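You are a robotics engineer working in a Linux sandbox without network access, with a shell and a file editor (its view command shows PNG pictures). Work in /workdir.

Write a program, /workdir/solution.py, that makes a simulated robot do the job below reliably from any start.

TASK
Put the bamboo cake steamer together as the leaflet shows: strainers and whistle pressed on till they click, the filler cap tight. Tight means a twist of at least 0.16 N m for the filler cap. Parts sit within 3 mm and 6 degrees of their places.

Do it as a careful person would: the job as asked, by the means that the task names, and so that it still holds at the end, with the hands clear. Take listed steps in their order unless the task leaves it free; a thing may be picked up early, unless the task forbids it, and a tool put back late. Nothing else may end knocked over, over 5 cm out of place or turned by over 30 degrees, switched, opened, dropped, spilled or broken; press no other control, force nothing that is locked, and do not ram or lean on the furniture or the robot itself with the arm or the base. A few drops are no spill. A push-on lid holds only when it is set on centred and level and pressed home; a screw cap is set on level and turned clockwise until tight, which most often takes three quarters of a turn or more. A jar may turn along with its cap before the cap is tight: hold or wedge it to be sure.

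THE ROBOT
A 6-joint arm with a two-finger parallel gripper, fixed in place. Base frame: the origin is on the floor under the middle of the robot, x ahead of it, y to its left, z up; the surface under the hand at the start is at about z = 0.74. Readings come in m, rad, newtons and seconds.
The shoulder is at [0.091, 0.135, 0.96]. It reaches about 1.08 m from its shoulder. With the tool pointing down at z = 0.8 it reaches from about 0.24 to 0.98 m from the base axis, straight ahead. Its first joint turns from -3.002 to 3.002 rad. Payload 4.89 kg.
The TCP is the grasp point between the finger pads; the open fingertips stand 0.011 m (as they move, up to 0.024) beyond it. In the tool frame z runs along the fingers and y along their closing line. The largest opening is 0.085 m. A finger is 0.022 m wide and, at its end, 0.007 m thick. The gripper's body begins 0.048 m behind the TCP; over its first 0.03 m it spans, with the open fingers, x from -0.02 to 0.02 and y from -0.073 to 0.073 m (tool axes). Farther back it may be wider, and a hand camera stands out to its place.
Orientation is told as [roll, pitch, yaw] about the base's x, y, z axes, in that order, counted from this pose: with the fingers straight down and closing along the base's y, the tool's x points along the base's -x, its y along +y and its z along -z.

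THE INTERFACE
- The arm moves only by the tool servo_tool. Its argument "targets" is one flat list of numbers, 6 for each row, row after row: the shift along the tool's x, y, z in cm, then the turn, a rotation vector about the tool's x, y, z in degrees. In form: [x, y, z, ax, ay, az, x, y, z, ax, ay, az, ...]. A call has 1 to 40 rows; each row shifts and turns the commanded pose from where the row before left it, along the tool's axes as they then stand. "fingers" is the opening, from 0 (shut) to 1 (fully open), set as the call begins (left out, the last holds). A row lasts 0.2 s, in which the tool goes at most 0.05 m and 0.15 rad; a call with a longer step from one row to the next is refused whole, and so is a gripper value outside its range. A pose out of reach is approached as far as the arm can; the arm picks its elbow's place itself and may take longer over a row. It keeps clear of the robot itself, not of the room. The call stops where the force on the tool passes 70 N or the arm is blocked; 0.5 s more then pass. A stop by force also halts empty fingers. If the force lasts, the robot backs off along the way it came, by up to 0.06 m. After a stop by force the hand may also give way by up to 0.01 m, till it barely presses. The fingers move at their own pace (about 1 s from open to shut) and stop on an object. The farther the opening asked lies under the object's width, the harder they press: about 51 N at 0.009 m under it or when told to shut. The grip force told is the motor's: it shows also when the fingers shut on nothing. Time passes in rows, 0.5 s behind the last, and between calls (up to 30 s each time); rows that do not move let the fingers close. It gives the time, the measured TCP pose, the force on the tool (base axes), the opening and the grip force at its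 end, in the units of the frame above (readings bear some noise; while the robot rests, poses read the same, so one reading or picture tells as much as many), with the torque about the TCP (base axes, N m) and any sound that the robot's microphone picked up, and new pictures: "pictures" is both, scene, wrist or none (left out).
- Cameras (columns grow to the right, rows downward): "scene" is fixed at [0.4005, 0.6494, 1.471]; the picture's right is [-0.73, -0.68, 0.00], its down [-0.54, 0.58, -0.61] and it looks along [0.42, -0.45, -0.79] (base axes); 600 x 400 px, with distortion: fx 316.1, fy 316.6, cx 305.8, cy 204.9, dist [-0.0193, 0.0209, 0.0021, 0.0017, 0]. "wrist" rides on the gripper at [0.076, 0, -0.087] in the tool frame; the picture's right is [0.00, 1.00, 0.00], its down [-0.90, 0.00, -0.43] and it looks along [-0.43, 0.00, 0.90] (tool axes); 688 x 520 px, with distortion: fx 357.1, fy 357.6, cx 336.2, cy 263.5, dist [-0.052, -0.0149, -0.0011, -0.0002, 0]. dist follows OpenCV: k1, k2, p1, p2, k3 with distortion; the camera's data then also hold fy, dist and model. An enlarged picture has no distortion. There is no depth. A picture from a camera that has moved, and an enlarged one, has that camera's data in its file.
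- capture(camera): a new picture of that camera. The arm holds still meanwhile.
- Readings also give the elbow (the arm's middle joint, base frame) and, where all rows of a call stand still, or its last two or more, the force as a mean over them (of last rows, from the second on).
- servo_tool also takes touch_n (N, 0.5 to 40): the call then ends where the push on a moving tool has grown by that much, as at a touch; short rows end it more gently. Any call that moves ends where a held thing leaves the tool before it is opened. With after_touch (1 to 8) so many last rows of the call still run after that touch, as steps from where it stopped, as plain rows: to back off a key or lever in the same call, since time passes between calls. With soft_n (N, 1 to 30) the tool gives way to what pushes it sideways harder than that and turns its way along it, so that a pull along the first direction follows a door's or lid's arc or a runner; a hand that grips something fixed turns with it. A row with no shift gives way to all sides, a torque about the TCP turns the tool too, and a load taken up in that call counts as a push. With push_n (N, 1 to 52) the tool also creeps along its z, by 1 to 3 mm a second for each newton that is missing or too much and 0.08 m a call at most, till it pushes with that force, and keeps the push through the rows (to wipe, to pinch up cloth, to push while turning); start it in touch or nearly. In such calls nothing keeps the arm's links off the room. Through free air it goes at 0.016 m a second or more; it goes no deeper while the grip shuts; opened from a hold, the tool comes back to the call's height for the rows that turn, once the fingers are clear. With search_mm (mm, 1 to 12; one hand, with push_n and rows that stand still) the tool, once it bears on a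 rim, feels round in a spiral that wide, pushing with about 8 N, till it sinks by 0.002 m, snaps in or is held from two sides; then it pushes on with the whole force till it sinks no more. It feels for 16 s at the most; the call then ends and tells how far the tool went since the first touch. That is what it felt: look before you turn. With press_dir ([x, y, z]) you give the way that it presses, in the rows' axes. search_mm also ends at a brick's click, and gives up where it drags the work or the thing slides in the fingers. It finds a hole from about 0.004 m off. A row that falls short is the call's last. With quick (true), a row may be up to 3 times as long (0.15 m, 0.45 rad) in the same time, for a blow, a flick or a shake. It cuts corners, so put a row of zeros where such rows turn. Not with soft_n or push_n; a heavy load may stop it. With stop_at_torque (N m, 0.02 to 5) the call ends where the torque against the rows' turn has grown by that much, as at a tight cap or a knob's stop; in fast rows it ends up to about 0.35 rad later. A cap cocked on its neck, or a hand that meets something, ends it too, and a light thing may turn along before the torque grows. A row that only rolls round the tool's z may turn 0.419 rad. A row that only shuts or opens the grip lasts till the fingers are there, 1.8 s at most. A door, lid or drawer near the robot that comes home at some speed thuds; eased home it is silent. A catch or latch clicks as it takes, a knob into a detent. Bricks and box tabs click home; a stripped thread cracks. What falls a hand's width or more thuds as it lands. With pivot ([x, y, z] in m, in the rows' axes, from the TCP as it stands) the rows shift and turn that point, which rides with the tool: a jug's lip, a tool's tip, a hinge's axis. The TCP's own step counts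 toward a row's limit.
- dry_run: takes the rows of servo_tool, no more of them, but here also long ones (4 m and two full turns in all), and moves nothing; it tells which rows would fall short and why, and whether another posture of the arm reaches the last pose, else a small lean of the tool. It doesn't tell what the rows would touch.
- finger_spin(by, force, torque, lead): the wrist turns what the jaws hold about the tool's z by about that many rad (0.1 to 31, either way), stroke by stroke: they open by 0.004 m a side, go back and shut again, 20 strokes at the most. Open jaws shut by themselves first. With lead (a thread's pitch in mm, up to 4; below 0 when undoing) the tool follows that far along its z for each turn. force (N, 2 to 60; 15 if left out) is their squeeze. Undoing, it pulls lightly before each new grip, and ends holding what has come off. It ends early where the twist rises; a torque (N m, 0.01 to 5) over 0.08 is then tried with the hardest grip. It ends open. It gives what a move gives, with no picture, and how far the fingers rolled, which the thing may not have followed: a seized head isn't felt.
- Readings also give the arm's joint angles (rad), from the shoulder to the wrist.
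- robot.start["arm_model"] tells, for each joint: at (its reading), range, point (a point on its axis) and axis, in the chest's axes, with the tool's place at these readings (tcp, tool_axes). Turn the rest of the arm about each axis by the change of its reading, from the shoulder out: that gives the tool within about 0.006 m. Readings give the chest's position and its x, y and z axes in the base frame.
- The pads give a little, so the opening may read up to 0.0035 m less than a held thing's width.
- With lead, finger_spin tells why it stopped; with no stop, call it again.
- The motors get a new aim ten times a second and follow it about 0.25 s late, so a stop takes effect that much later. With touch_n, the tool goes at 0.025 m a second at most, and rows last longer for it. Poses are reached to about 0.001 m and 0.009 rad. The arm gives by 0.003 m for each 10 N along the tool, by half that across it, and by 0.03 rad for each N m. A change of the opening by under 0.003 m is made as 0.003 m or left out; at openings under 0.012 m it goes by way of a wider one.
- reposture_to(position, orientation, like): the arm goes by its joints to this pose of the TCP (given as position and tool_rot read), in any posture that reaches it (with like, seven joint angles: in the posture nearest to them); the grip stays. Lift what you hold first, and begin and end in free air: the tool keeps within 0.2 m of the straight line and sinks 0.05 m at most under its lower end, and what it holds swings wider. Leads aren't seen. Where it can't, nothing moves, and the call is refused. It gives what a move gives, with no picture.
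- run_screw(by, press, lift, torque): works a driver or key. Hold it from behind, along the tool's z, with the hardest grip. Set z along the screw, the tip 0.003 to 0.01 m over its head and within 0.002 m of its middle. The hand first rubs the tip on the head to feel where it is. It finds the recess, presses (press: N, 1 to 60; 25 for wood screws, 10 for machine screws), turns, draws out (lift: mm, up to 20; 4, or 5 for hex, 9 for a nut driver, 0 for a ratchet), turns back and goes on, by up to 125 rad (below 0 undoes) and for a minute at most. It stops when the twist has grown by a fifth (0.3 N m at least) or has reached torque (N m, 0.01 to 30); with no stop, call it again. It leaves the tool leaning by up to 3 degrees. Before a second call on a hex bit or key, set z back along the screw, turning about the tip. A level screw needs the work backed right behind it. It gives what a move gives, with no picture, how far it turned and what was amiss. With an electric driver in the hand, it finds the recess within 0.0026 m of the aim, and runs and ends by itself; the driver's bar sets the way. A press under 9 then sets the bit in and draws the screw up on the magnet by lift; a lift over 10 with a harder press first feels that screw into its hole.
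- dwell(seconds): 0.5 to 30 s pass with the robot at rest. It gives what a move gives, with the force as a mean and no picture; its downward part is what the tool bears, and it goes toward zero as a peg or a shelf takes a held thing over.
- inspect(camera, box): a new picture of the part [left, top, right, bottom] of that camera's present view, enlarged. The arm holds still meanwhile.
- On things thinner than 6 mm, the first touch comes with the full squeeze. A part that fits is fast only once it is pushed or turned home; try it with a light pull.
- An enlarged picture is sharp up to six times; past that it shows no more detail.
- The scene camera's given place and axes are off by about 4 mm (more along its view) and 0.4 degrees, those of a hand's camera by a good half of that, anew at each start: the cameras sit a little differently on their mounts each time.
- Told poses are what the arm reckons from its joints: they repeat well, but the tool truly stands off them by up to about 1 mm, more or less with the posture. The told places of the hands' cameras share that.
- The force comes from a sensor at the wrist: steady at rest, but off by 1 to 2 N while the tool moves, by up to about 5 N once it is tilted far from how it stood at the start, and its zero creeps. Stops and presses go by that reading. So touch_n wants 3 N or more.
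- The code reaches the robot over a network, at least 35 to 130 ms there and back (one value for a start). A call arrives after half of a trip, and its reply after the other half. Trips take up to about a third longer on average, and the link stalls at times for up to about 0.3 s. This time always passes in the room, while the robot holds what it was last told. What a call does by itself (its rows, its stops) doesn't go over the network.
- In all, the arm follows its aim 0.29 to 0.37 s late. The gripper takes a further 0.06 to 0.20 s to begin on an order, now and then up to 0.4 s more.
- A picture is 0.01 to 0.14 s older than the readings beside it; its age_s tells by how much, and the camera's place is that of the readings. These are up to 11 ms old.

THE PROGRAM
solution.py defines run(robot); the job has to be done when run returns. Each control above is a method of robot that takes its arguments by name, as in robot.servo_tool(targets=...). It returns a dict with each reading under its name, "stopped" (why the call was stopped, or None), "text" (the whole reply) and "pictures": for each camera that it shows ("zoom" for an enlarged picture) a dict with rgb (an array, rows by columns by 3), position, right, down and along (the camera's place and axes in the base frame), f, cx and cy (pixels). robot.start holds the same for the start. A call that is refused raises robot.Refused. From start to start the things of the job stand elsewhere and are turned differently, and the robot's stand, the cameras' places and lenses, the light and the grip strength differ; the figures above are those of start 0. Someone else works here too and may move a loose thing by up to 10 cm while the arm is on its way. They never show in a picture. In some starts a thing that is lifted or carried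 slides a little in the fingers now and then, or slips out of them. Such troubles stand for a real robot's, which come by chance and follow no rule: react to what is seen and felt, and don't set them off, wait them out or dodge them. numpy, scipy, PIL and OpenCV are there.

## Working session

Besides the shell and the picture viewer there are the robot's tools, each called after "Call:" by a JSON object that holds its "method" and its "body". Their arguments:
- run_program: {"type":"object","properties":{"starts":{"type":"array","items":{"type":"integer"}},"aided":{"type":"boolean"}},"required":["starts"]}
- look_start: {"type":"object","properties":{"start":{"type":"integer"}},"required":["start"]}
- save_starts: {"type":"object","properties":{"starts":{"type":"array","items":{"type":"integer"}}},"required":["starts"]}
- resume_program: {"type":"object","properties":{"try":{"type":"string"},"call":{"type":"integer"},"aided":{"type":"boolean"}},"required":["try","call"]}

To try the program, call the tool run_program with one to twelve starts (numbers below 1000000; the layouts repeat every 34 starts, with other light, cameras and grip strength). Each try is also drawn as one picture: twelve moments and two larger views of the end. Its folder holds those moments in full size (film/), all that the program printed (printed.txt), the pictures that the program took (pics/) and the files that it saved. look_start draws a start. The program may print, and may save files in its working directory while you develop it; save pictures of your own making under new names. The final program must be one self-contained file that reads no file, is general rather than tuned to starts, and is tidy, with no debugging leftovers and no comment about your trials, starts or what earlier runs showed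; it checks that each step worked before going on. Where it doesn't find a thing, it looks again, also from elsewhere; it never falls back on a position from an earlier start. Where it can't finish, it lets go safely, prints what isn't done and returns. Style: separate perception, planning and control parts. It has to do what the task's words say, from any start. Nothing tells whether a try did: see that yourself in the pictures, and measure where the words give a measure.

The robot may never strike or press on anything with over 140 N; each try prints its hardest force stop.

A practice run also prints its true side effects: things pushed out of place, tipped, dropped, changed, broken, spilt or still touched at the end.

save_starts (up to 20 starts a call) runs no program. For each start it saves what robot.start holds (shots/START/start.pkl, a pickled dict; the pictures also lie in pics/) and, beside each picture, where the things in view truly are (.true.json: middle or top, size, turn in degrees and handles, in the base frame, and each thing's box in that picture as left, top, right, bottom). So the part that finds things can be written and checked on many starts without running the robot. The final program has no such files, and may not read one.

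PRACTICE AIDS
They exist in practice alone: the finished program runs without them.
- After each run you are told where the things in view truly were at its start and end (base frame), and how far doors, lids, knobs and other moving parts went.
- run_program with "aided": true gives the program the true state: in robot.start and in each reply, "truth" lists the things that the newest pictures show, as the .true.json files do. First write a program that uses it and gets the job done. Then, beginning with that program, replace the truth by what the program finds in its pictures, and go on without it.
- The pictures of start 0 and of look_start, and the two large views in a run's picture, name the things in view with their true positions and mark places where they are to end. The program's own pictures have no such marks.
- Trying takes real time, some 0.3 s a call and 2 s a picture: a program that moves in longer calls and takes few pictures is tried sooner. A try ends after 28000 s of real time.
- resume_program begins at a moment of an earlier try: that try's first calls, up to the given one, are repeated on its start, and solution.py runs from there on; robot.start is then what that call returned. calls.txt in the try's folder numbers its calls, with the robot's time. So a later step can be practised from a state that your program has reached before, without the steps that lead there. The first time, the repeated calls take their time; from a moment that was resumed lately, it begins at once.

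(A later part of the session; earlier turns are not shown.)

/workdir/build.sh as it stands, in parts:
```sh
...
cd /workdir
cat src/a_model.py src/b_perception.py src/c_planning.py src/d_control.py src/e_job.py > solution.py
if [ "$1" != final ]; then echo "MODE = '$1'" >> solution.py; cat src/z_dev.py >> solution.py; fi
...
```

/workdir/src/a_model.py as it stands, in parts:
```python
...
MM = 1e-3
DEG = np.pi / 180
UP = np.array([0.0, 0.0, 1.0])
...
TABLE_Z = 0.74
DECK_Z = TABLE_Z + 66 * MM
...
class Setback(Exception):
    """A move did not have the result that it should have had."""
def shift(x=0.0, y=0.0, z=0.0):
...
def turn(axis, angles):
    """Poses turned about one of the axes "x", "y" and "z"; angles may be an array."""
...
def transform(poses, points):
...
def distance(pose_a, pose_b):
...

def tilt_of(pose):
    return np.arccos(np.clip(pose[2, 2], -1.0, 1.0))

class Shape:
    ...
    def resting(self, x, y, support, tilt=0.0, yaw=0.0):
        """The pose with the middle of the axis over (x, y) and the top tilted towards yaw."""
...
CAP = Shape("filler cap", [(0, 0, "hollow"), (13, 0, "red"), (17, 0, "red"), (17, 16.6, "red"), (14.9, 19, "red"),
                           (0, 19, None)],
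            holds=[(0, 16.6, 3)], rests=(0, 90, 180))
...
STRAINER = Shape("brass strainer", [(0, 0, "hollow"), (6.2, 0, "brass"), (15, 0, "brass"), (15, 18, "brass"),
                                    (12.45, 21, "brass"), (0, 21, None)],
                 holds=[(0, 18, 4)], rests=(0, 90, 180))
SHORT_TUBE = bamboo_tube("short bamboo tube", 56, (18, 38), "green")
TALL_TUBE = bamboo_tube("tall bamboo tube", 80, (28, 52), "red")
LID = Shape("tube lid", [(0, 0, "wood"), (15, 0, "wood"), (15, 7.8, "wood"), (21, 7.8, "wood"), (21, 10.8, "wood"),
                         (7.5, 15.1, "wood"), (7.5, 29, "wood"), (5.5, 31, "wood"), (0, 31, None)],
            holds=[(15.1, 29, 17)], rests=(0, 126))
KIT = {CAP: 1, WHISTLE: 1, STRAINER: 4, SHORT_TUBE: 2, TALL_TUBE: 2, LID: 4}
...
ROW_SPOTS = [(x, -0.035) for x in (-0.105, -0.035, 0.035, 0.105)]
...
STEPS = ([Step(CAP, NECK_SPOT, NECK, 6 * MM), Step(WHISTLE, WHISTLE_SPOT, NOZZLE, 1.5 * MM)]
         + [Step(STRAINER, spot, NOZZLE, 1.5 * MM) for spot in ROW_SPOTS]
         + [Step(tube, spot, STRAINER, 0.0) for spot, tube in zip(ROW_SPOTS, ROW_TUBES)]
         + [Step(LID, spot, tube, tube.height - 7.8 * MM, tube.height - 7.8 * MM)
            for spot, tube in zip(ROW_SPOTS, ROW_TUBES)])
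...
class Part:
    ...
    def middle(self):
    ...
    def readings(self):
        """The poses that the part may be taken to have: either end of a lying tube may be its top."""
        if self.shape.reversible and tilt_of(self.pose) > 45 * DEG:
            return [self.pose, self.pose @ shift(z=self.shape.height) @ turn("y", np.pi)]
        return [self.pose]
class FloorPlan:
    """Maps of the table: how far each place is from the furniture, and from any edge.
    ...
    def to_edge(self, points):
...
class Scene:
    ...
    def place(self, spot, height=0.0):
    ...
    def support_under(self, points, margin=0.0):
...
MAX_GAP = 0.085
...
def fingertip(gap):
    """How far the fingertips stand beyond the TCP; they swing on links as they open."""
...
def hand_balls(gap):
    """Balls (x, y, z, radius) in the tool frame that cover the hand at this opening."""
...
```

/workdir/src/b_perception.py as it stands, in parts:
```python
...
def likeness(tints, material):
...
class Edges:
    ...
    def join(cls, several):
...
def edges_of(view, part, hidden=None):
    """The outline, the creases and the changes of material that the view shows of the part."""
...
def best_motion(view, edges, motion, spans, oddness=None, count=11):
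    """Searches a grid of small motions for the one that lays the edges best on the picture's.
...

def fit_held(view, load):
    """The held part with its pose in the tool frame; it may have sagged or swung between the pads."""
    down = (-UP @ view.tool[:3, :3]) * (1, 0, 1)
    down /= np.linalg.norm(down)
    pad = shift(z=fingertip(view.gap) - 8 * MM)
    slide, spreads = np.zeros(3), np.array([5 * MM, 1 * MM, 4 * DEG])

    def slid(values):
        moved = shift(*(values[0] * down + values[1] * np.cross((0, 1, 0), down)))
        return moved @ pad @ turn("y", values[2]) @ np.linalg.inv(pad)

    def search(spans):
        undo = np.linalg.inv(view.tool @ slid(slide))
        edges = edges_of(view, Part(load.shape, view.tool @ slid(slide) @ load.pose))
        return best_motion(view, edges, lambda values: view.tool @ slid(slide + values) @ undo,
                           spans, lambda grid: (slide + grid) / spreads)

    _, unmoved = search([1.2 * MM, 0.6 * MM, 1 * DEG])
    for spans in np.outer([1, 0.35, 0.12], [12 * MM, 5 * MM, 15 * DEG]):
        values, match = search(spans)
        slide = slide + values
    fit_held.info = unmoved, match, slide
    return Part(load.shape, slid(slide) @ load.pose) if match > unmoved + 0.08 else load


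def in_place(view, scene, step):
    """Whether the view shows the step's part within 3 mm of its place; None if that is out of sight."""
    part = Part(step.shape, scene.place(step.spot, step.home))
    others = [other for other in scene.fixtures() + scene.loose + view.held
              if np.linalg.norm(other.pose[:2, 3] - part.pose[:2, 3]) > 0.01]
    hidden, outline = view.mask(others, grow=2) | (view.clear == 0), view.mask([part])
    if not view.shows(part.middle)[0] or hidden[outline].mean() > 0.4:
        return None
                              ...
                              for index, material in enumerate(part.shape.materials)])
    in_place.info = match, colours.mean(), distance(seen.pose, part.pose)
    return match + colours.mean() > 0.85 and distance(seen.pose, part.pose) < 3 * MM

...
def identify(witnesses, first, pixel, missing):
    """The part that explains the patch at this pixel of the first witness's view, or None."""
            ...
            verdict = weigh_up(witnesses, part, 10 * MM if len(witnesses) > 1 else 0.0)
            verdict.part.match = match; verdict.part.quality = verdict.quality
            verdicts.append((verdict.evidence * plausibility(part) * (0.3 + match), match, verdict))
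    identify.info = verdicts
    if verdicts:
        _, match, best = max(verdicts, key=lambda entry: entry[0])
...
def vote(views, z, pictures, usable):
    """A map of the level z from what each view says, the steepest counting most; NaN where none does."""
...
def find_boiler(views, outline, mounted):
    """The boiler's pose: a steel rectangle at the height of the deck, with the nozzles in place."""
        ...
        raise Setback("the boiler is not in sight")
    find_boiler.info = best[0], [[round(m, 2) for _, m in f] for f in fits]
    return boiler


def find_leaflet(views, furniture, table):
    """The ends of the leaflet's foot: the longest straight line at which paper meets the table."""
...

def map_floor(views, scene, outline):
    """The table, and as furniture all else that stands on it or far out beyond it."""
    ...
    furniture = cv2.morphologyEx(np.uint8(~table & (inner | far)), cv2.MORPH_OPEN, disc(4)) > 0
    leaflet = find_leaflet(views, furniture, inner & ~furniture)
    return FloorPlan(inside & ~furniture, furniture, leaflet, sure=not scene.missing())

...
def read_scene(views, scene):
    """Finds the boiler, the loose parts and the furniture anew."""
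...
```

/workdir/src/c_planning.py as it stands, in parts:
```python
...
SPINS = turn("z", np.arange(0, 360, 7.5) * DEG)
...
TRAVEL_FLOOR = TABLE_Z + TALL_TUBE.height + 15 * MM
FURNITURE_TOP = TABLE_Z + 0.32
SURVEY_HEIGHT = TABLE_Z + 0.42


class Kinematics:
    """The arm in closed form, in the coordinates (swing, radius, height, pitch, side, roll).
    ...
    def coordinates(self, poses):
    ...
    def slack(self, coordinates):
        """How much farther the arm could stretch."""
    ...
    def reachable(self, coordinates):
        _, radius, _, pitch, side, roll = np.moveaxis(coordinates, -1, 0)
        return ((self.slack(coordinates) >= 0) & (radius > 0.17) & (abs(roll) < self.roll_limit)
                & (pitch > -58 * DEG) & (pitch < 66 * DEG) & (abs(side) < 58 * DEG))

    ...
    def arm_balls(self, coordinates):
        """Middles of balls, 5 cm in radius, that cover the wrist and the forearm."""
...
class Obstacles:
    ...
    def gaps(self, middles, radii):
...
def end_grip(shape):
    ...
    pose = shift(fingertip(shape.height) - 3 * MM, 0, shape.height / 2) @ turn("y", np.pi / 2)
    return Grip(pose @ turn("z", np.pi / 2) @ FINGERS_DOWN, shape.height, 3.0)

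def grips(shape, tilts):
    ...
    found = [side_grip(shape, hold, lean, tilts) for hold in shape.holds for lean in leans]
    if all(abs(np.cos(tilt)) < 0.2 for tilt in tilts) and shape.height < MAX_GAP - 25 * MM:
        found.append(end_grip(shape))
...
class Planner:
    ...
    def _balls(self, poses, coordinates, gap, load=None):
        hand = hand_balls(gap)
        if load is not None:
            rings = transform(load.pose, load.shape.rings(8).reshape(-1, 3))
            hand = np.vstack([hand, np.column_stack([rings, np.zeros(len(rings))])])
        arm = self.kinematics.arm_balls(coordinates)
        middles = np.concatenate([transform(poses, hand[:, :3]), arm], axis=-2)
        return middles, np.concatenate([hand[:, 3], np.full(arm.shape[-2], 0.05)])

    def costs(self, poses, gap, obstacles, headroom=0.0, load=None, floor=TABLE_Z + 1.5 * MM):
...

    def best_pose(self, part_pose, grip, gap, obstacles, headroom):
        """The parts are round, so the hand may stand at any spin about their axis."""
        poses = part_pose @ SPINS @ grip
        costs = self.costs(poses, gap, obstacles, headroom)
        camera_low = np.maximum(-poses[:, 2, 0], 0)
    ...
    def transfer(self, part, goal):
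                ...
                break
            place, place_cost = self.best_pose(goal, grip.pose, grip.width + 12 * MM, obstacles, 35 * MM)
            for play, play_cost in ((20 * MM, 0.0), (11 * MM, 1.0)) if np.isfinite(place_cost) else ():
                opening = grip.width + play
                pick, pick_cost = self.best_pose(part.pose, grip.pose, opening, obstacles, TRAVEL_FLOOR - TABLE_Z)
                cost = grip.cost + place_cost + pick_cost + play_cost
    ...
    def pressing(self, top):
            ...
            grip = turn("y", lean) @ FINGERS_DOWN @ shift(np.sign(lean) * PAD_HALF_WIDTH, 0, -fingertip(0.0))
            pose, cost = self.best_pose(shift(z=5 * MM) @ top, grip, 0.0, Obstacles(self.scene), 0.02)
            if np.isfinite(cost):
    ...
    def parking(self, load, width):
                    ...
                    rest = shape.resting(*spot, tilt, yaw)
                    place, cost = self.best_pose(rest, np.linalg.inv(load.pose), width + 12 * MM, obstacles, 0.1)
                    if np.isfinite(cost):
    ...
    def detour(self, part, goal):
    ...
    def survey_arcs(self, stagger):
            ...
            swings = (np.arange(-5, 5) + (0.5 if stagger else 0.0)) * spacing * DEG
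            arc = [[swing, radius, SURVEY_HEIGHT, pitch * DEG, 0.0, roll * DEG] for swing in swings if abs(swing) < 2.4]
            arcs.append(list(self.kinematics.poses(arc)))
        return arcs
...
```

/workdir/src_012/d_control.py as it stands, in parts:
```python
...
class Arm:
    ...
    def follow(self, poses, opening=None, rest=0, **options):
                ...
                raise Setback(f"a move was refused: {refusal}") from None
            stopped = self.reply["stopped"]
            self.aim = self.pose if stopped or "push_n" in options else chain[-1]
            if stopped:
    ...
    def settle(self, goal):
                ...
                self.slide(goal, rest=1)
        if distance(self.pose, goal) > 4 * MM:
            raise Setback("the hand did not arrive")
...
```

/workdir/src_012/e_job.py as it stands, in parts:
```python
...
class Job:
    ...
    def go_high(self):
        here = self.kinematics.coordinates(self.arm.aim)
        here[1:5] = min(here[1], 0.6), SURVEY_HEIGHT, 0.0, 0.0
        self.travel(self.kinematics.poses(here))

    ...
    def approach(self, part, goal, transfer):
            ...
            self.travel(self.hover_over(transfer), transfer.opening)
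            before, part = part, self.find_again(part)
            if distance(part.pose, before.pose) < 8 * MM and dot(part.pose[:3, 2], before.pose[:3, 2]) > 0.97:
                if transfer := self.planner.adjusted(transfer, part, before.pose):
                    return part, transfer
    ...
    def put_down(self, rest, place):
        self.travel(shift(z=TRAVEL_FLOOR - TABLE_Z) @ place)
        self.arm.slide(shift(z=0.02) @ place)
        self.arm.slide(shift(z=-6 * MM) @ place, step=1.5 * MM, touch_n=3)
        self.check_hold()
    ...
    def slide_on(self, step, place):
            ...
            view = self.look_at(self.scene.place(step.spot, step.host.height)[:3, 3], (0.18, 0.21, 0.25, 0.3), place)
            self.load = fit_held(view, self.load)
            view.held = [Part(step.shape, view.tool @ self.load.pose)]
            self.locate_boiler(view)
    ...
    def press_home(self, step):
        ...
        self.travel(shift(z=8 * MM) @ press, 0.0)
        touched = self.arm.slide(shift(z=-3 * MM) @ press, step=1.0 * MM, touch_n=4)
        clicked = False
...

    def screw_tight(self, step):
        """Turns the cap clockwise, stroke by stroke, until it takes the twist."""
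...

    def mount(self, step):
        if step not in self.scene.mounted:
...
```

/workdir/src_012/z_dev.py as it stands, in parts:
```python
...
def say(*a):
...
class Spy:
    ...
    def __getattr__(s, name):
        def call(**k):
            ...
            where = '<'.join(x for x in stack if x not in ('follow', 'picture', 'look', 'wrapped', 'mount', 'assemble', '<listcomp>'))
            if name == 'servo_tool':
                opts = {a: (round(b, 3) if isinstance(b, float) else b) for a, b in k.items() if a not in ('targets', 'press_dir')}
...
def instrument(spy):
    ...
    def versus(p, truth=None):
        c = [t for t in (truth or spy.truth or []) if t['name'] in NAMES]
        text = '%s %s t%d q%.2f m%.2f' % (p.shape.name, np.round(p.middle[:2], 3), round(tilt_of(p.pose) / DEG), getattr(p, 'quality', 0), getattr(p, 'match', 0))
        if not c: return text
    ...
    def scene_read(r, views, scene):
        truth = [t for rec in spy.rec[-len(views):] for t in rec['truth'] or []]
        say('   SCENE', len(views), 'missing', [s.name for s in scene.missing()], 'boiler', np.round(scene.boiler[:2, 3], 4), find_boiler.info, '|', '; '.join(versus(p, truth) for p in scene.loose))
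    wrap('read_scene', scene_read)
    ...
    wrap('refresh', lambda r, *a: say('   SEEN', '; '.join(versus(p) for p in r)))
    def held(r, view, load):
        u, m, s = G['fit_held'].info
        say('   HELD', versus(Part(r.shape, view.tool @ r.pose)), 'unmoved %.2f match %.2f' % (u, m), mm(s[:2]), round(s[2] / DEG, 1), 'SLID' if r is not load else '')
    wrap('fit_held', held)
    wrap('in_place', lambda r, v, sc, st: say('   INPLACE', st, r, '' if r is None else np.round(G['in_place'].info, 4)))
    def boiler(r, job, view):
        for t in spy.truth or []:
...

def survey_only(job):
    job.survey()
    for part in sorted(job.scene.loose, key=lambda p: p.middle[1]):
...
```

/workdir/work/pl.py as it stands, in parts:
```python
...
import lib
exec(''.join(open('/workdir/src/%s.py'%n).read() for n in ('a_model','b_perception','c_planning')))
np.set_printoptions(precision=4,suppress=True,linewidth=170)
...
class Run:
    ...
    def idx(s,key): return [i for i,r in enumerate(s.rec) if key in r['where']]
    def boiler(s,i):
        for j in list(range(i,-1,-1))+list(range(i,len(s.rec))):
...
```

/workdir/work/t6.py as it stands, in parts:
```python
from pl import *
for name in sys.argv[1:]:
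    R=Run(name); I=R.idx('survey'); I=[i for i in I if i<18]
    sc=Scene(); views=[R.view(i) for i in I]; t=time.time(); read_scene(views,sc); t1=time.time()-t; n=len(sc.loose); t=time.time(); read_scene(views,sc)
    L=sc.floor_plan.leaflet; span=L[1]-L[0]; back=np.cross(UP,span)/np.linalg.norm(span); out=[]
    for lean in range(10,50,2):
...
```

```bash
cd /workdir/work; sed -i 's/^    L=sc.floor_plan.leaflet;/    ims0.append(plan(sc,views))\n    if sc.floor_plan.leaflet is None: print(name,None); continue\n    L=sc.floor_plan.leaflet;/; s/t=time.time(); read_scene(views,sc)$/t=time.time()/' t6.py; python3 - <<'E'
s=open('t6.py').read()
s=s.replace("for name in","""ims0=[]
def plan(sc,views):
    fp=sc.floor_plan; im=np.zeros(fp.furniture.shape+(3,),np.uint8); im[fp._to_edge>0]=(120,160,90); im[fp.furniture]=(60,60,200)
    paper=vote(views, TABLE_Z, [likeness(view.tints, "steel") > 0.2 for view in views], [view.clear for view in views])>0.5
    im[paper&fp.furniture]=(255,200,200)
    if fp.leaflet is not None: cv2.line(im,*[tuple(int(x) for x in ((p[1]-fp.YS[0])/fp.CELL,(p[0]-fp.XS[0])/fp.CELL)) for p in fp.leaflet],(0,255,255),1)
    return im[::-1,::-1].copy()
for name in""",1)+"sheet(ims0,2)\n"
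open('t6.py','w').write(s)
E
python3 t6.py 012_start21 012_start24 011_start0 011_start5 012_start18 011_start12
```

```text
012_start21 None
012_start24 [ 1.024 -0.328  0.768 -0.592] len 0.368 (0.96, 30) 14 14 12.4 0.6
011_start0 [ 0.952  0.14   0.96  -0.26 ] len 0.400 (0.97, 32) 14 14 12.9 0.6
011_start5 [ 0.84  -0.448  0.54  -0.728] len 0.410 (0.95, 30) 14 14 19.0 0.7
012_start18 [0.88  0.76  0.788 0.348] len 0.422 (0.94, 28) 13 13 19.8 0.6
011_start12 None
```

View /workdir/work/a.png

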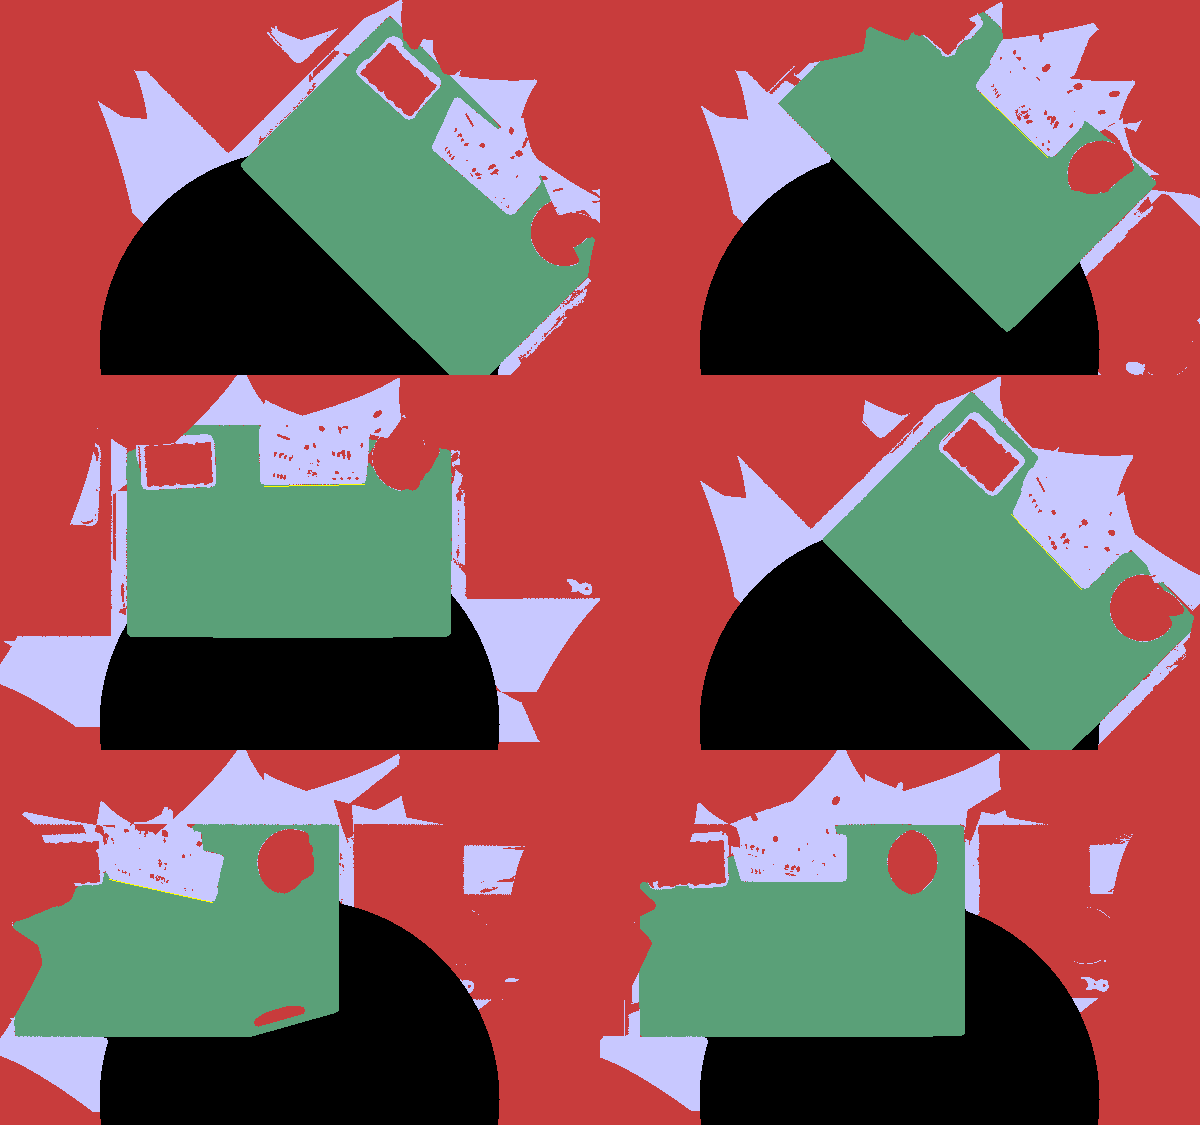

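```bash
cd /workdir && cat > work/ed.py <<'E'
def sub(f,a,b,n=1):
    s=open(f).read(); assert s.count(a)>=1,(f,a)
    if n==1: assert s.count(a)==1,(f,a,s.count(a))
    open(f,'w').write(s.replace(a,b))
def between(f,a,b,new):
    s=open(f).read(); assert s.count(a)==1,(f,a,s.count(a)); i=s.index(a); j=s.index(b,i+1); open(f,'w').write(s[:i]+new+s[j:])
A,B,C,D,J,Z=['/workdir/src/%s.py'%n for n in ('a_model','b_perception','c_planning','d_control','e_job','z_dev')]
E
cd work; python3 - <<'E'
from ed import *
between(B,'def find_leaflet','def map_floor','''def find_leaflet(furniture, inner):
    """The ends of the leaflet's foot, the one long straight side of the furniture within the table."""
    cells, sides = FloorPlan.cells(TABLE_Z), []
    for contour in cv2.findContours(np.uint8(furniture), cv2.RETR_LIST, cv2.CHAIN_APPROX_NONE)[0]:
        corners = cv2.approxPolyDP(contour, 2.5, True)[:, 0, ::-1]
        sides += [(cells[tuple(a)], cells[tuple(b)]) for a, b in zip(corners, np.roll(corners, -1, axis=0))
                  if inner[tuple((a + b) // 2)] and np.linalg.norm(b - a) * FloorPlan.CELL > 0.34]
    if not sides:
        return None
    start, end = min(sides, key=lambda side: np.linalg.norm(side[0] + side[1]))
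    return np.array([start, end] if np.cross(start, end)[2] < 0 else [end, start])


''')
sub(B,'''    leaflet = find_leaflet(views, furniture, inner & ~furniture)
    return FloorPlan(inside & ~furniture, furniture, leaflet, sure''','''    return FloorPlan(inside & ~furniture, furniture, find_leaflet(furniture, inner), sure''')
E
python3 t6.py 012_start21 012_start24 011_start0 011_start5 012_start18 011_start12 012_start19 011_start3 011_start9 011_start14; grep SCENE ../runs/012_start18/log.txt | cut -c1-60; grep -n 'PIC' ../runs/012_start18/log.txt | sed -n '8,19p' | cut -c1-60
```

```text
012_start21 [ 0.796 -0.536  0.54  -0.84 ] len 0.397 (0.94, 26) 14 14 17.5 0.6
012_start24 [ 1.04  -0.312  0.776 -0.592] len 0.385 (0.95, 28) 14 14 12.1 0.5
011_start0 [ 0.96   0.14   0.964 -0.248] len 0.388 (0.97, 28) 14 14 12.2 0.6
011_start5 [ 0.84  -0.456  0.548 -0.728] len 0.399 (0.92, 26) 14 14 18.7 0.7
012_start18 [0.88  0.744 0.796 0.34 ] len 0.413 (0.87, 24) 13 13 18.6 0.6
011_start12 [0.872 0.62  0.872 0.228] len 0.392 (0.91, 26) 14 14 23.3 0.7
012_start19 [0.856 0.692 0.86  0.28 ] len 0.412 (0.92, 26) 14 14 14.5 0.5
011_start3 [0.928 0.56  0.904 0.172] len 0.389 (0.95, 28) 14 14 20.3 0.7
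011_start9 [0.94  0.44  0.908 0.04 ] len 0.401 (0.93, 28) 14 14 22.4 0.6
011_start14 [0.916 0.504 0.916 0.1  ] len 0.404 (0.79, 26) 14 14 19.8 0.7
   SCENE 8 missing [] boiler [0.6567 0.4833] (np.float32(0.8
   SCENE 14 missing [] boiler [0.6593 0.4817] (np.float32(0.
   SCENE 8 missing [] boiler [0.6593 0.4831] (np.float32(0.9
   SCENE 8 missing [] boiler [0.6597 0.4813] (np.float32(0.9
   SCENE 8 missing [] boiler [0.66  0.483] (np.float32(0.689
   SCENE 8 missing [] boiler [0.6593 0.483 ] (np.float32(0.7
26:26 PIC 7 sweep<survey
29:28 PIC 8 look_at<survey
31:30 PIC 9 look_at<survey
33:32 PIC 10 look_at<survey
35:34 PIC 11 look_at<survey
37:36 PIC 12 look_at<survey
41:40 PIC 13 look_at<survey
47:44 PIC 14 find_again<approach<pick_up<fetch
56:52 PIC 15 look_at<slide_on
107:100 PIC 16 sweep<survey
109:102 PIC 17 sweep<survey
113:106 PIC 18 sweep<survey
```

```bash
cd /workdir && cat > solution.py <<'E'
import numpy as np
def run(robot):
    def go(rows,**k):
        r=robot.servo_tool(targets=list(np.ravel(rows).astype(float)),**k); print(r['stopped'],'|',r['text'][:330].replace('\n',' '),'\n'); return r
    go([[0,0,-3,0,0,0]]*4)
    r=go([[0,0,0,0,0,20]]*12)
    print(r['joint angles'] if 'joint angles' in r else r.keys())
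    r=go([[0,0,0,0,0,-10]]*1+[[0]*6]*2); print(r['joint angles'])
E
```

```text
(no output)
```

Call:
{"method": "run_program", "body": {"starts": [0], "aided": true}}

```text
start 0: the program ran to its end; ended at 6 s after 3 calls; force stops 0; side effects: none; picture: runs/013_start0/film.png
truly, at the start (base frame, m): putu boiler middle [0.605, 0.061, 0.779], turned -166.0 degrees; short bamboo tube middle [0.819, 0.346, 0.768], turned -166.0 degrees; tube lid middle [0.652, 0.291, 0.755], turned -103.0 degrees; short bamboo tube middle [0.603, -0.169, 0.768], turned 17.0 degrees; tube lid middle [0.57, 0.216, 0.755], turned 90.0 degrees; tall bamboo tube middle [0.803, 0.259, 0.78], turned 165.0 degrees; tube lid middle [0.877, 0.031, 0.755], turned -38.0 degrees; tall bamboo tube middle [0.461, -0.178, 0.78], turned -5.0 degrees; tube lid middle [0.8, -0.174, 0.755], turned 180.0 degrees; brass strainer middle [0.807, 0.412, 0.75], turned -60.0 degrees; brass strainer middle [0.7, -0.277, 0.75], turned 93.0 degrees; brass strainer middle [0.536, 0.365, 0.75], turned 162.0 degrees; brass strainer middle [0.864, -0.127, 0.75], turned 158.0 degrees; filler cap middle [0.71, 0.424, 0.749], turned 12.0 degrees; steam whistle middle [0.837, -0.248, 0.751], turned -53.0 degrees
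truly, at the end (base frame, m): putu boiler middle [0.605, 0.061, 0.779], turned -166.0 degrees; short bamboo tube middle [0.819, 0.346, 0.768], turned -166.0 degrees; tube lid middle [0.652, 0.291, 0.755], turned -103.0 degrees; short bamboo tube middle [0.603, -0.169, 0.768], turned 17.0 degrees; tube lid middle [0.57, 0.216, 0.755], turned 90.0 degrees; tall bamboo tube middle [0.803, 0.259, 0.78], turned 165.0 degrees; tube lid middle [0.877, 0.031, 0.755], turned -38.0 degrees; tall bamboo tube middle [0.461, -0.178, 0.78], turned -5.0 degrees; tube lid middle [0.8, -0.174, 0.755], turned 180.0 degrees; brass strainer middle [0.807, 0.412, 0.75], turned -60.0 degrees; brass strainer middle [0.7, -0.277, 0.75], turned 93.0 degrees; brass strainer middle [0.536, 0.365, 0.75], turned 162.0 degrees; brass strainer middle [0.864, -0.127, 0.75], turned 158.0 degrees; filler cap middle [0.71, 0.424, 0.749], turned 12.0 degrees; steam whistle middle [0.837, -0.248, 0.751], turned -53.0 degrees
None | t: 1.5 position: [0.563, 0.0232, 1.1522] tool_rot: [0.0, 0.002, -0.002] contact_force: [1.0, 0.2, -0.7] moment: [-0.05, 0.14, 0.01] finger_gap: 0.0853 gripper_force: 0.1 joint angles: [-0.223, -0.014, 0.0, 1.56, 1.545, 1.571, -0.222] elbow: [0.056, 0.0079, 1.3851] joints allow a turn about the tool's z of: [3.142, -2.793] chest  

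None | t: 4.2 position: [0.5638, 0.0219, 1.1522] tool_rot: [-0.004, -0.004, 2.997] contact_force: [0.5, 0.6, -0.4] moment: [-0.09, 0.07, 0.01] finger_gap: 0.0853 gripper_force: 0.1 joint angles: [-0.227, -0.012, 0.0, 1.557, 1.543, 1.569, 3.06] elbow: [0.057, 0.0082, 1.3851] out of reach, approached as far as the arm can: row 10 (row 10 

[-0.227, -0.012, 0.0, 1.557, 1.543, 1.569, 3.06]
None | t: 5.5 position: [0.5638, 0.0219, 1.1522] tool_rot: [-0.003, -0.003, -3.115] contact_force: [0.5, 1.1, -0.2] mean force: [0.64, 0.79, -0.19] moment: [-0.15, 0.11, 0.03] finger_gap: 0.0853 gripper_force: 0.0 joint angles: [-0.227, -0.012, 0.0, 1.557, 1.541, 1.569, 2.889] elbow: [0.057, 0.0082, 1.3851] joints allow a turn about th 

[-0.227, -0.012, 0.0, 1.557, 1.541, 1.569, 2.889]
```

```bash
cd /workdir/work; python3 - <<'E'
from ed import *
sub(A,'''            return [self.pose, self.pose @ shift(z=self.shape.height) @ turn("y", np.pi)]''','''            return [self.pose, shift(*self.middle) @ turn("z", np.pi) @ shift(*-self.middle) @ self.pose]''')
sub(A,'''def tilt_of(pose):''','''def angle_between(pose_a, pose_b):
    return Rotation.from_matrix(pose_a[:3, :3].T @ pose_b[:3, :3]).magnitude()


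def tilt_of(pose):''')
# ---- planning
sub(C,'''SURVEY_HEIGHT = TABLE_Z + 0.42
''','''SURVEY_HEIGHT = TABLE_Z + 0.42
SAG = 20 * MM            # room that is left under a carried part, in case it slides in the fingers
''')
sub(C,'''        _, radius, _, pitch, side, roll = np.moveaxis(coordinates, -1, 0)
        return ((self.slack(coordinates) >= 0) & (radius > 0.17) & (abs(roll) < self.roll_limit)
                & (pitch > -58 * DEG) & (pitch < 66 * DEG) & (abs(side) < 58 * DEG))''','''        swing, radius, _, pitch, side, roll = np.moveaxis(coordinates, -1, 0)
        return ((self.slack(coordinates) >= 0) & (radius > 0.17) & (abs(roll) < self.roll_limit)
                & (abs(swing) < 105 * DEG) & (pitch > -58 * DEG) & (pitch < 66 * DEG) & (abs(side) < 58 * DEG))''')
sub(C,'''            arc = [[swing, radius, SURVEY_HEIGHT, pitch * DEG, 0.0, roll * DEG] for swing in swings if abs(swing) < 2.4]
            arcs.append(list(self.kinematics.poses(arc)))''','''            arc = np.array([[swing, radius, SURVEY_HEIGHT, pitch * DEG, 0.0, roll * DEG] for swing in swings])
            arcs.append(list(self.kinematics.poses(arc[self.kinematics.reachable(arc)])))''')
sub(C,"shape.height < MAX_GAP - 25 * MM:","shape.height < MAX_GAP - 4 * MM:")
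sub(C,"shape.height, 3.0)","shape.height, 3.0 if shape.height < 0.06 else 6.0)")
sub(C,'''        hand = hand_balls(gap)
        if load is not None:
            rings = transform(load.pose, load.shape.rings(8).reshape(-1, 3))
            hand = np.vstack([hand, np.column_stack([rings, np.zeros(len(rings))])])
        arm = self.kinematics.arm_balls(coordinates)
        middles = np.concatenate([transform(poses, hand[:, :3]), arm], axis=-2)
        return middles, np.concatenate([hand[:, 3], np.full(arm.shape[-2], 0.05)])
''','''        hand, arm = hand_balls(min(gap, MAX_GAP)), self.kinematics.arm_balls(coordinates)
        middles, radii = [transform(poses, hand[:, :3]), arm], [hand[:, 3], np.full(arm.shape[-2], 0.05)]
        if load is not None:
            rings = load.shape.rings(8).reshape(-1, 3)
            middles.append(transform(poses @ load.pose, rings) - SAG * UP)
            radii.append(np.zeros(len(rings)))
        return np.concatenate(middles, axis=-2), np.concatenate(radii)
''')
sub(C,'''    def best_pose(self, part_pose, grip, gap, obstacles, headroom):
        """The parts are round, so the hand may stand at any spin about their axis."""
        poses = part_pose @ SPINS @ grip
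''','''    def best_pose(self, part_poses, grip, gap, obstacles, headroom):
        """The parts are round, so the hand may stand at any spin about their axis."""
        poses = np.vstack([part_pose @ SPINS @ grip for part_pose in part_poses])
''')
sub(C,"self.best_pose(goal, grip.pose,","self.best_pose([goal], grip.pose,")
sub(C,'''                opening = grip.width + play
                pick, pick_cost = self.best_pose(part.pose, grip.pose, opening, obstacles, TRAVEL_FLOOR - TABLE_Z)''','''                opening = min(grip.width + play, MAX_GAP)
                pick, pick_cost = self.best_pose(part.readings(), grip.pose, opening, obstacles, TRAVEL_FLOOR - TABLE_Z)''')
sub(C,"self.best_pose(shift(z=5 * MM) @ top, grip","self.best_pose([shift(z=5 * MM) @ top], grip")
sub(C,"self.best_pose(rest, np.linalg","self.best_pose([rest], np.linalg")
# ---- control
sub(D,'''            stopped = self.reply["stopped"]
''','''            stopped = self.reply["stopped"] or ("out of reach" if "out of reach" in self.reply["text"] else None)
''')
sub(D,'''        if distance(self.pose, goal) > 4 * MM:''','''        if distance(self.pose, goal) > 4 * MM or angle_between(self.pose, goal) > 3 * DEG:''')
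# ---- perception
between(B,'\ndef fit_held','def in_place','''def fit_held(view, load):
    """The held part with its pose in the tool frame, and the match; it may have sagged or swung."""
    down = (-UP @ view.tool[:3, :3]) * (1, 0, 1)
    down /= np.linalg.norm(down)
    pad = shift(z=fingertip(view.gap) - 8 * MM)
    spreads = np.array([5 * MM, 1 * MM, 4 * DEG])

    def slid(slide):
        moved = shift(*(slide[0] * down + slide[1] * np.cross((0, 1, 0), down)))
        return pad @ turn("y", slide[2]) @ np.linalg.inv(pad) @ moved

    def search(sag, spans_in_turn):
        guess = slide = np.array([sag, 0.0, 0.0])
        for spans in spans_in_turn:
            undo = np.linalg.inv(view.tool @ slid(slide))
            edges = edges_of(view, Part(load.shape, view.tool @ slid(slide) @ load.pose))
            values, match = best_motion(view, edges, lambda values: view.tool @ slid(slide + values) @ undo,
                                        spans, lambda grid: (slide + grid - guess) / spreads)
            slide = slide + values
        return Part(load.shape, slid(slide) @ load.pose), match

    _, unmoved = search(0.0, [(1.2 * MM, 0.6 * MM, 1 * DEG)])
    low, high, _ = load.shape.holds[0]
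    best, bar = (load, unmoved), unmoved + 0.08
    for sag in np.arange(0, high - low - 7 * MM, 12 * MM):
        part, match = search(sag, np.outer([1, 0.35, 0.12], [12 * MM, 5 * MM, 15 * DEG]))
        if match > bar:
            best, bar = (part, match), match + 0.02
    return best


''')
sub(B,"    in_place.info = match, colours.mean(), distance(seen.pose, part.pose)\n","")
sub(B,"            verdict.part.match = match; verdict.part.quality = verdict.quality\n","")
sub(B,"    identify.info = verdicts\n","")
sub(B,"    find_boiler.info = best[0], [[round(m, 2) for _, m in f] for f in fits]\n","")
# ---- job
sub(J,'''        here[1:5] = min(here[1], 0.6), SURVEY_HEIGHT, 0.0, 0.0
''','''        here[1:] = min(here[1], 0.6), SURVEY_HEIGHT, 0.0, 0.0, np.clip(here[5], -160 * DEG, 160 * DEG)
''')
sub(J,'''            before, part = part, self.find_again(part)
''','''            before, part = part, self.find_again(part)
            part.pose = min(part.readings(), key=lambda pose: distance(pose, before.pose))
''')
sub(J,'''        self.travel(shift(z=TRAVEL_FLOOR - TABLE_Z) @ place)
        self.arm.slide(shift(z=0.02) @ place)
        self.arm.slide(shift(z=-6 * MM) @ place, step=1.5 * MM, touch_n=3)''','''        self.travel(shift(z=TRAVEL_FLOOR - TABLE_Z) @ place)
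        self.arm.slide(shift(z=0.035) @ place, rest=1)
        self.arm.slide(shift(z=-6 * MM) @ place, step=1.5 * MM, touch_n=3)''')
sub(J,'''            self.load = fit_held(view, self.load)
''','''            self.load, match = fit_held(view, self.load)
            if match < 0.2:
                raise Setback(f"the {step.shape.name} has shifted in the fingers")
''')
sub(J,"touched = self.arm.slide(shift(z=-3 * MM) @ press,","touched = self.arm.slide(shift(z=-7 * MM) @ press,")
between(J,"    def screw_tight","    def mount(",'''    def takes_the_twist(self, axis):
        """Turns the gripped cap on in small steps, as far as the wrist goes. Returns whether it is tight."""
        for _ in range(12):
            if self.arm.twist_about(axis[:3, 3]) >= TIGHT:
                return True
            onward = axis @ turn("z", -1.5 * DEG) @ np.linalg.inv(axis) @ self.arm.aim
            if not self.kinematics.reachable(self.kinematics.coordinates(onward)) or self.arm.follow([onward], rest=1):
                break
        return False

    def screw_tight(self, step):
        """Turns the cap clockwise, stroke by stroke, until it takes the twist."""
        axis = self.scene.place(step.spot)
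        stroke = self.planner.stroke(axis, CAP)
        self.width = 2 * CAP.radius
        opening, height = self.width + 16 * MM, step.entered
        upright = stroke[0, 2, 2] < -0.999
        self.travel(shift(z=0.035) @ stroke[0], opening)
        for _ in range(16):
            poses = shift(z=max(height, 1.5 * MM)) @ stroke
            self.arm.slide(poses[0], step=5 * MM, touch_n=6, rest=1)
            self.arm.tare()
            self.arm.set_fingers(0.0)
            if abs(self.arm.gap - self.width) > 3.5 * MM:
                raise Setback("the fingers did not close on the filler cap")
            began = self.arm.pose[2, 3]
            stopped = self.arm.bear_down(5, poses[1:], rest=0, stop_at_torque=0.12)
            height -= began - self.arm.pose[2, 3]
            if stopped and self.takes_the_twist(axis):
                self.let_go(DECK_Z + CAP.height + 0.01)
                return
            self.arm.ease_off()
            self.arm.set_fingers(opening)
            now = np.argmin([angle_between(pose, self.arm.aim) for pose in stroke])
            back = (shift(z=max(height, 1.5 * MM) + 2 * MM) @ stroke)[now::-3 if upright else -1]
            self.arm.slide(back[0])
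            self.arm.follow(back[1:])
        raise Setback("the filler cap does not get tight")

''')
# ---- dev
sub(Z,"np.round(scene.boiler[:2, 3], 4), find_boiler.info, '|'","np.round(scene.boiler[:2, 3], 4), 'leaflet' if scene.floor_plan.leaflet is not None else 'NOLEAFLET', '|'")
sub(Z,"""text = '%s %s t%d q%.2f m%.2f' % (p.shape.name, np.round(p.middle[:2], 3), round(tilt_of(p.pose) / DEG), getattr(p, 'quality', 0), getattr(p, 'match', 0))""","""text = '%s %s t%d' % (p.shape.name, np.round(p.middle[:2], 3), round(tilt_of(p.pose) / DEG))""")
between(Z,"    def held(","    def boiler(",'''    def held(r, view, load):
        p, m = r
        say('   HELD', versus(Part(p.shape, view.tool @ p.pose)), 'match %.2f' % m, *(('SLID', mm(p.middle - load.middle), round(angle_between(p.pose, load.pose) / DEG, 1)) if p is not load else ()))
    wrap('fit_held', held)
    wrap('in_place', lambda r, v, sc, st: say('   INPLACE', st, r))
''')
sub(Z,"def survey_only",'''def dropping(job, spy):
    import random
    rnd = random.Random(int(abs(spy.start['position'][0]) * 1e4 + spy.start['pictures']['wrist']['rgb'].sum()))
    todo = [rnd.choice([s for s in STEPS if s.shape is shape]) for shape in (CAP, STRAINER, STRAINER, SHORT_TUBE, TALL_TUBE, LID, LID)] + ([STEPS[1]] if rnd.random() < 0.4 else [])
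    follow = job.arm.follow
    def wrapped(poses, opening=None, rest=0, **k):
        f = sys._getframe(1); names = [f.f_code.co_name, f.f_back.f_code.co_name, f.f_back.f_back.f_code.co_name]
        step = next((s for s in STEPS if s not in job.done), None)
        if names == ['travel', 'look_at', 'slide_on'] and step in todo and len(poses) > 8:
            todo.remove(step); cut = rnd.randrange(4, len(poses) - 1)
            follow(poses[:cut])
            aim = job.arm.aim
            job.arm.slide(shift(z=0.01) @ aim @ turn('y', rnd.uniform(-0.3, 0.3)) @ turn('x', rnd.uniform(-0.15, 0.15)))
            say('!!!!! DROP', step, job.arm.pose[:3, 3], 'over deck' if job.scene.support_under(job.arm.pose[:3, 3]) == DECK_Z else '')
            job.arm.set_fingers(job.width + 12 * MM); job.arm.set_fingers(0.0); job.arm.slide(aim)
            return 'dropped'
        return follow(poses, opening, rest, **k)
    job.arm.follow = wrapped

def survey_only''')
sub(Z,"    try:\n        survey_only","    if MODE == 'drop': dropping(job, spy)\n    try:\n        survey_only")
sub(Z,"            if name == 'servo_tool':","            if name == 'servo_tool' and s.job is not None or name == 'servo_tool':") if False else None
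E
cat > t7.py <<'E'
from pl import *
bad=0
for d in sorted(glob.glob('/workdir/runs/012*')):
    R=Run(d.split('/')[-1]); 
    for i in R.idx('slide_on'):
        v=R.view(i); L=R.load(i); p,m=fit_held(v,L); w=Part(p.shape,v.tool@p.pose)
        t=min((t for t in R.rec[i]['truth'] if t['name']==p.shape.name),key=lambda t:np.linalg.norm(w.middle-t['centre']))
        e=np.linalg.norm(w.middle-t['centre'])*1e3
        if p is not L or e>2.5 or m<0.33: print(d[-2:],i,p.shape.name,'m %.2f e %.1f tilt %.0f/%.0f'%(m,e,tilt_of(w.pose)/DEG,t['tilt']),p is not L)
E
python3 t7.py
```

```text
17 55 tube lid m 0.50 e 1.5 tilt 0/0 True
19 34 short bamboo tube m 0.42 e 26.0 tilt 14/45 True
19 35 short bamboo tube m 0.12 e 26.4 tilt 14/92 False
19 36 short bamboo tube m 0.11 e 26.5 tilt 14/105 False
19 47 short bamboo tube m 0.31 e 0.6 tilt 15/15 False
20 49 tube lid m 0.31 e 0.6 tilt 0/0 False
20 52 tube lid m 0.32 e 1.8 tilt 5/5 False
```

```bash
cd /workdir/work; cat > t5.py <<'E'
from pl import *
from lib import start
R=Run('012_start19')
sc=R.scene(66); views=[R.view(i) for i in range(57,66)]
read_scene(views,sc)
k=Kinematics(start(19)); pl=Planner(k,sc); part=[p for p in sc.loose if p.shape is TALL_TUBE][0]; goal=sc.place(ROW_SPOTS[3])
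t=time.time(); tr=pl.transfer(part,goal); print(tr and tr.cost,time.time()-t); t=time.time(); d=pl.detour(part,goal); print(d[0] and (d[0].cost,k.coordinates(d[0].pick),d[0].grip.width),d[1],d[2],time.time()-t)
# random dropped parts
sc.loose.remove(part); rnd=np.random.RandomState(0); fp=sc.floor_plan
def free(p):
    pts=transform(p.pose,p.shape.rings(12).reshape(-1,3)); o=Obstacles(sc)
    return (o.gaps(pts[None],np.zeros(len(pts))).min()>0) and fp.to_edge(p.middle)>0
res={}
for n in range(int(sys.argv[1])):
    shape=list(KIT)[n%6]; tilt=shape.rests[1+rnd.randint(len(shape.rests)-1)]
    while True:
        x,y=rnd.uniform([0.5,0.15],[0.88,0.75]); sup=float(sc.support_under(np.array([x,y,0])))
        p=Part(shape,shape.resting(x,y,sup+1e-3,tilt,rnd.uniform(0,6.3)))
        if free(p): break
    step=[s for s in STEPS if s.shape is shape][-1]; keep=sc.mounted; sc.mounted=STEPS[:STEPS.index(step)]
    sc.loose.append(p); goal=sc.place(step.spot,step.home); t=time.time()
    tr=pl.transfer(p,goal); d=pl.detour(p,goal) if tr is None else (None,)*3
    if tr is None and d[0] is None: print('NONE',shape.name,round(tilt/DEG),p.middle,'yaw %.0f'%(np.arctan2(p.pose[1,2],p.pose[0,2])/DEG),'%.1fs'%(time.time()-t))
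    res.setdefault((shape.name,round(tilt/DEG)),[]).append('d' if tr else 'v' if d[0] else '-')
    sc.loose.remove(p); sc.mounted=keep
for k_,v in res.items(): print(k_,''.join(v))
E
time python3 t5.py 120
```

```text
None 0.07118415832519531
(np.float64(2.678845334031981), array([ 0.5382,  0.7893,  0.7684,  0.1996, -0.0876, -2.085 ]), np.float64(0.042)) [[-0.     1.    -0.     0.4  ]
 [-0.    -0.    -1.     0.54 ]
 [-1.     0.     0.     0.761]
 [ 0.     0.     0.     1.   ]] 4.179203969450172 4.707540512084961
NONE brass strainer 180 [0.8389 0.7282 0.7515] yaw 138 0.6s
NONE tube lid 126 [0.5077 0.6496 0.7552] yaw -79 0.0s
NONE filler cap 180 [0.8306 0.4342 0.7505] yaw -71 0.8s
NONE brass strainer 90 [0.6576 0.3087 0.822 ] yaw -81 3.7s
NONE tube lid 126 [0.549  0.3393 0.7552] yaw 131 0.0s
NONE tube lid 126 [0.6574 0.1885 0.7552] yaw -110 0.0s
NONE filler cap 180 [0.8287 0.4554 0.7505] yaw -29 0.8s
NONE tube lid 126 [0.8351 0.5655 0.7552] yaw -98 0.0s
NONE tube lid 126 [0.698  0.1826 0.7552] yaw 72 0.0s
NONE tube lid 126 [0.7646 0.3767 0.7552] yaw 65 0.0s
NONE tube lid 126 [0.739  0.6736 0.7552] yaw 99 0.0s
NONE tube lid 126 [0.723  0.6683 0.7552] yaw 42 0.0s
NONE tube lid 126 [0.7228 0.1884 0.7552] yaw 175 0.0s
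NONE tube lid 126 [0.5852 0.2087 0.7552] yaw -49 0.0s
NONE tube lid 126 [0.6027 0.2289 0.7552] yaw 20 0.0s
NONE tube lid 126 [0.7195 0.7257 0.7552] yaw -127 0.0s
NONE brass strainer 90 [0.8352 0.4252 0.756 ] yaw -99 3.0s
NONE tube lid 126 [0.8026 0.7255 0.7552] yaw 165 0.0s
NONE tube lid 126 [0.8531 0.2098 0.7552] yaw -19 0.0s
NONE tube lid 126 [0.8149 0.705  0.7552] yaw 17 0.0s
NONE tube lid 126 [0.7409 0.6704 0.7552] yaw -21 0.0s
NONE brass strainer 90 [0.5579 0.4005 0.756 ] yaw 47 3.6s
NONE tube lid 126 [0.8277 0.1792 0.7552] yaw 92 0.0s
NONE tube lid 126 [0.5797 0.2194 0.7552] yaw -152 0.0s
NONE tube lid 126 [0.5865 0.3962 0.8212] yaw -135 0.0s
NONE tube lid 126 [0.6376 0.4324 0.8212] yaw 137 0.0s
('filler cap', 90) vdvdvdddddd
('steam whistle', 97) vdvvvvvvvddvvvvdvddd
('brass strainer', 180) -vvvvvv
('short bamboo tube', 90) vdddddddddddddvddddd
('tall bamboo tube', 90) ddddddvvvvddvdddvdvd
('tube lid', 126) --------------------
('filler cap', 180) -v-vvvvvv
('brass strainer', 90) -ddddvvvv-d-v
real	2m52.163s
user	2m53.650s
sys	0m0.244s
```

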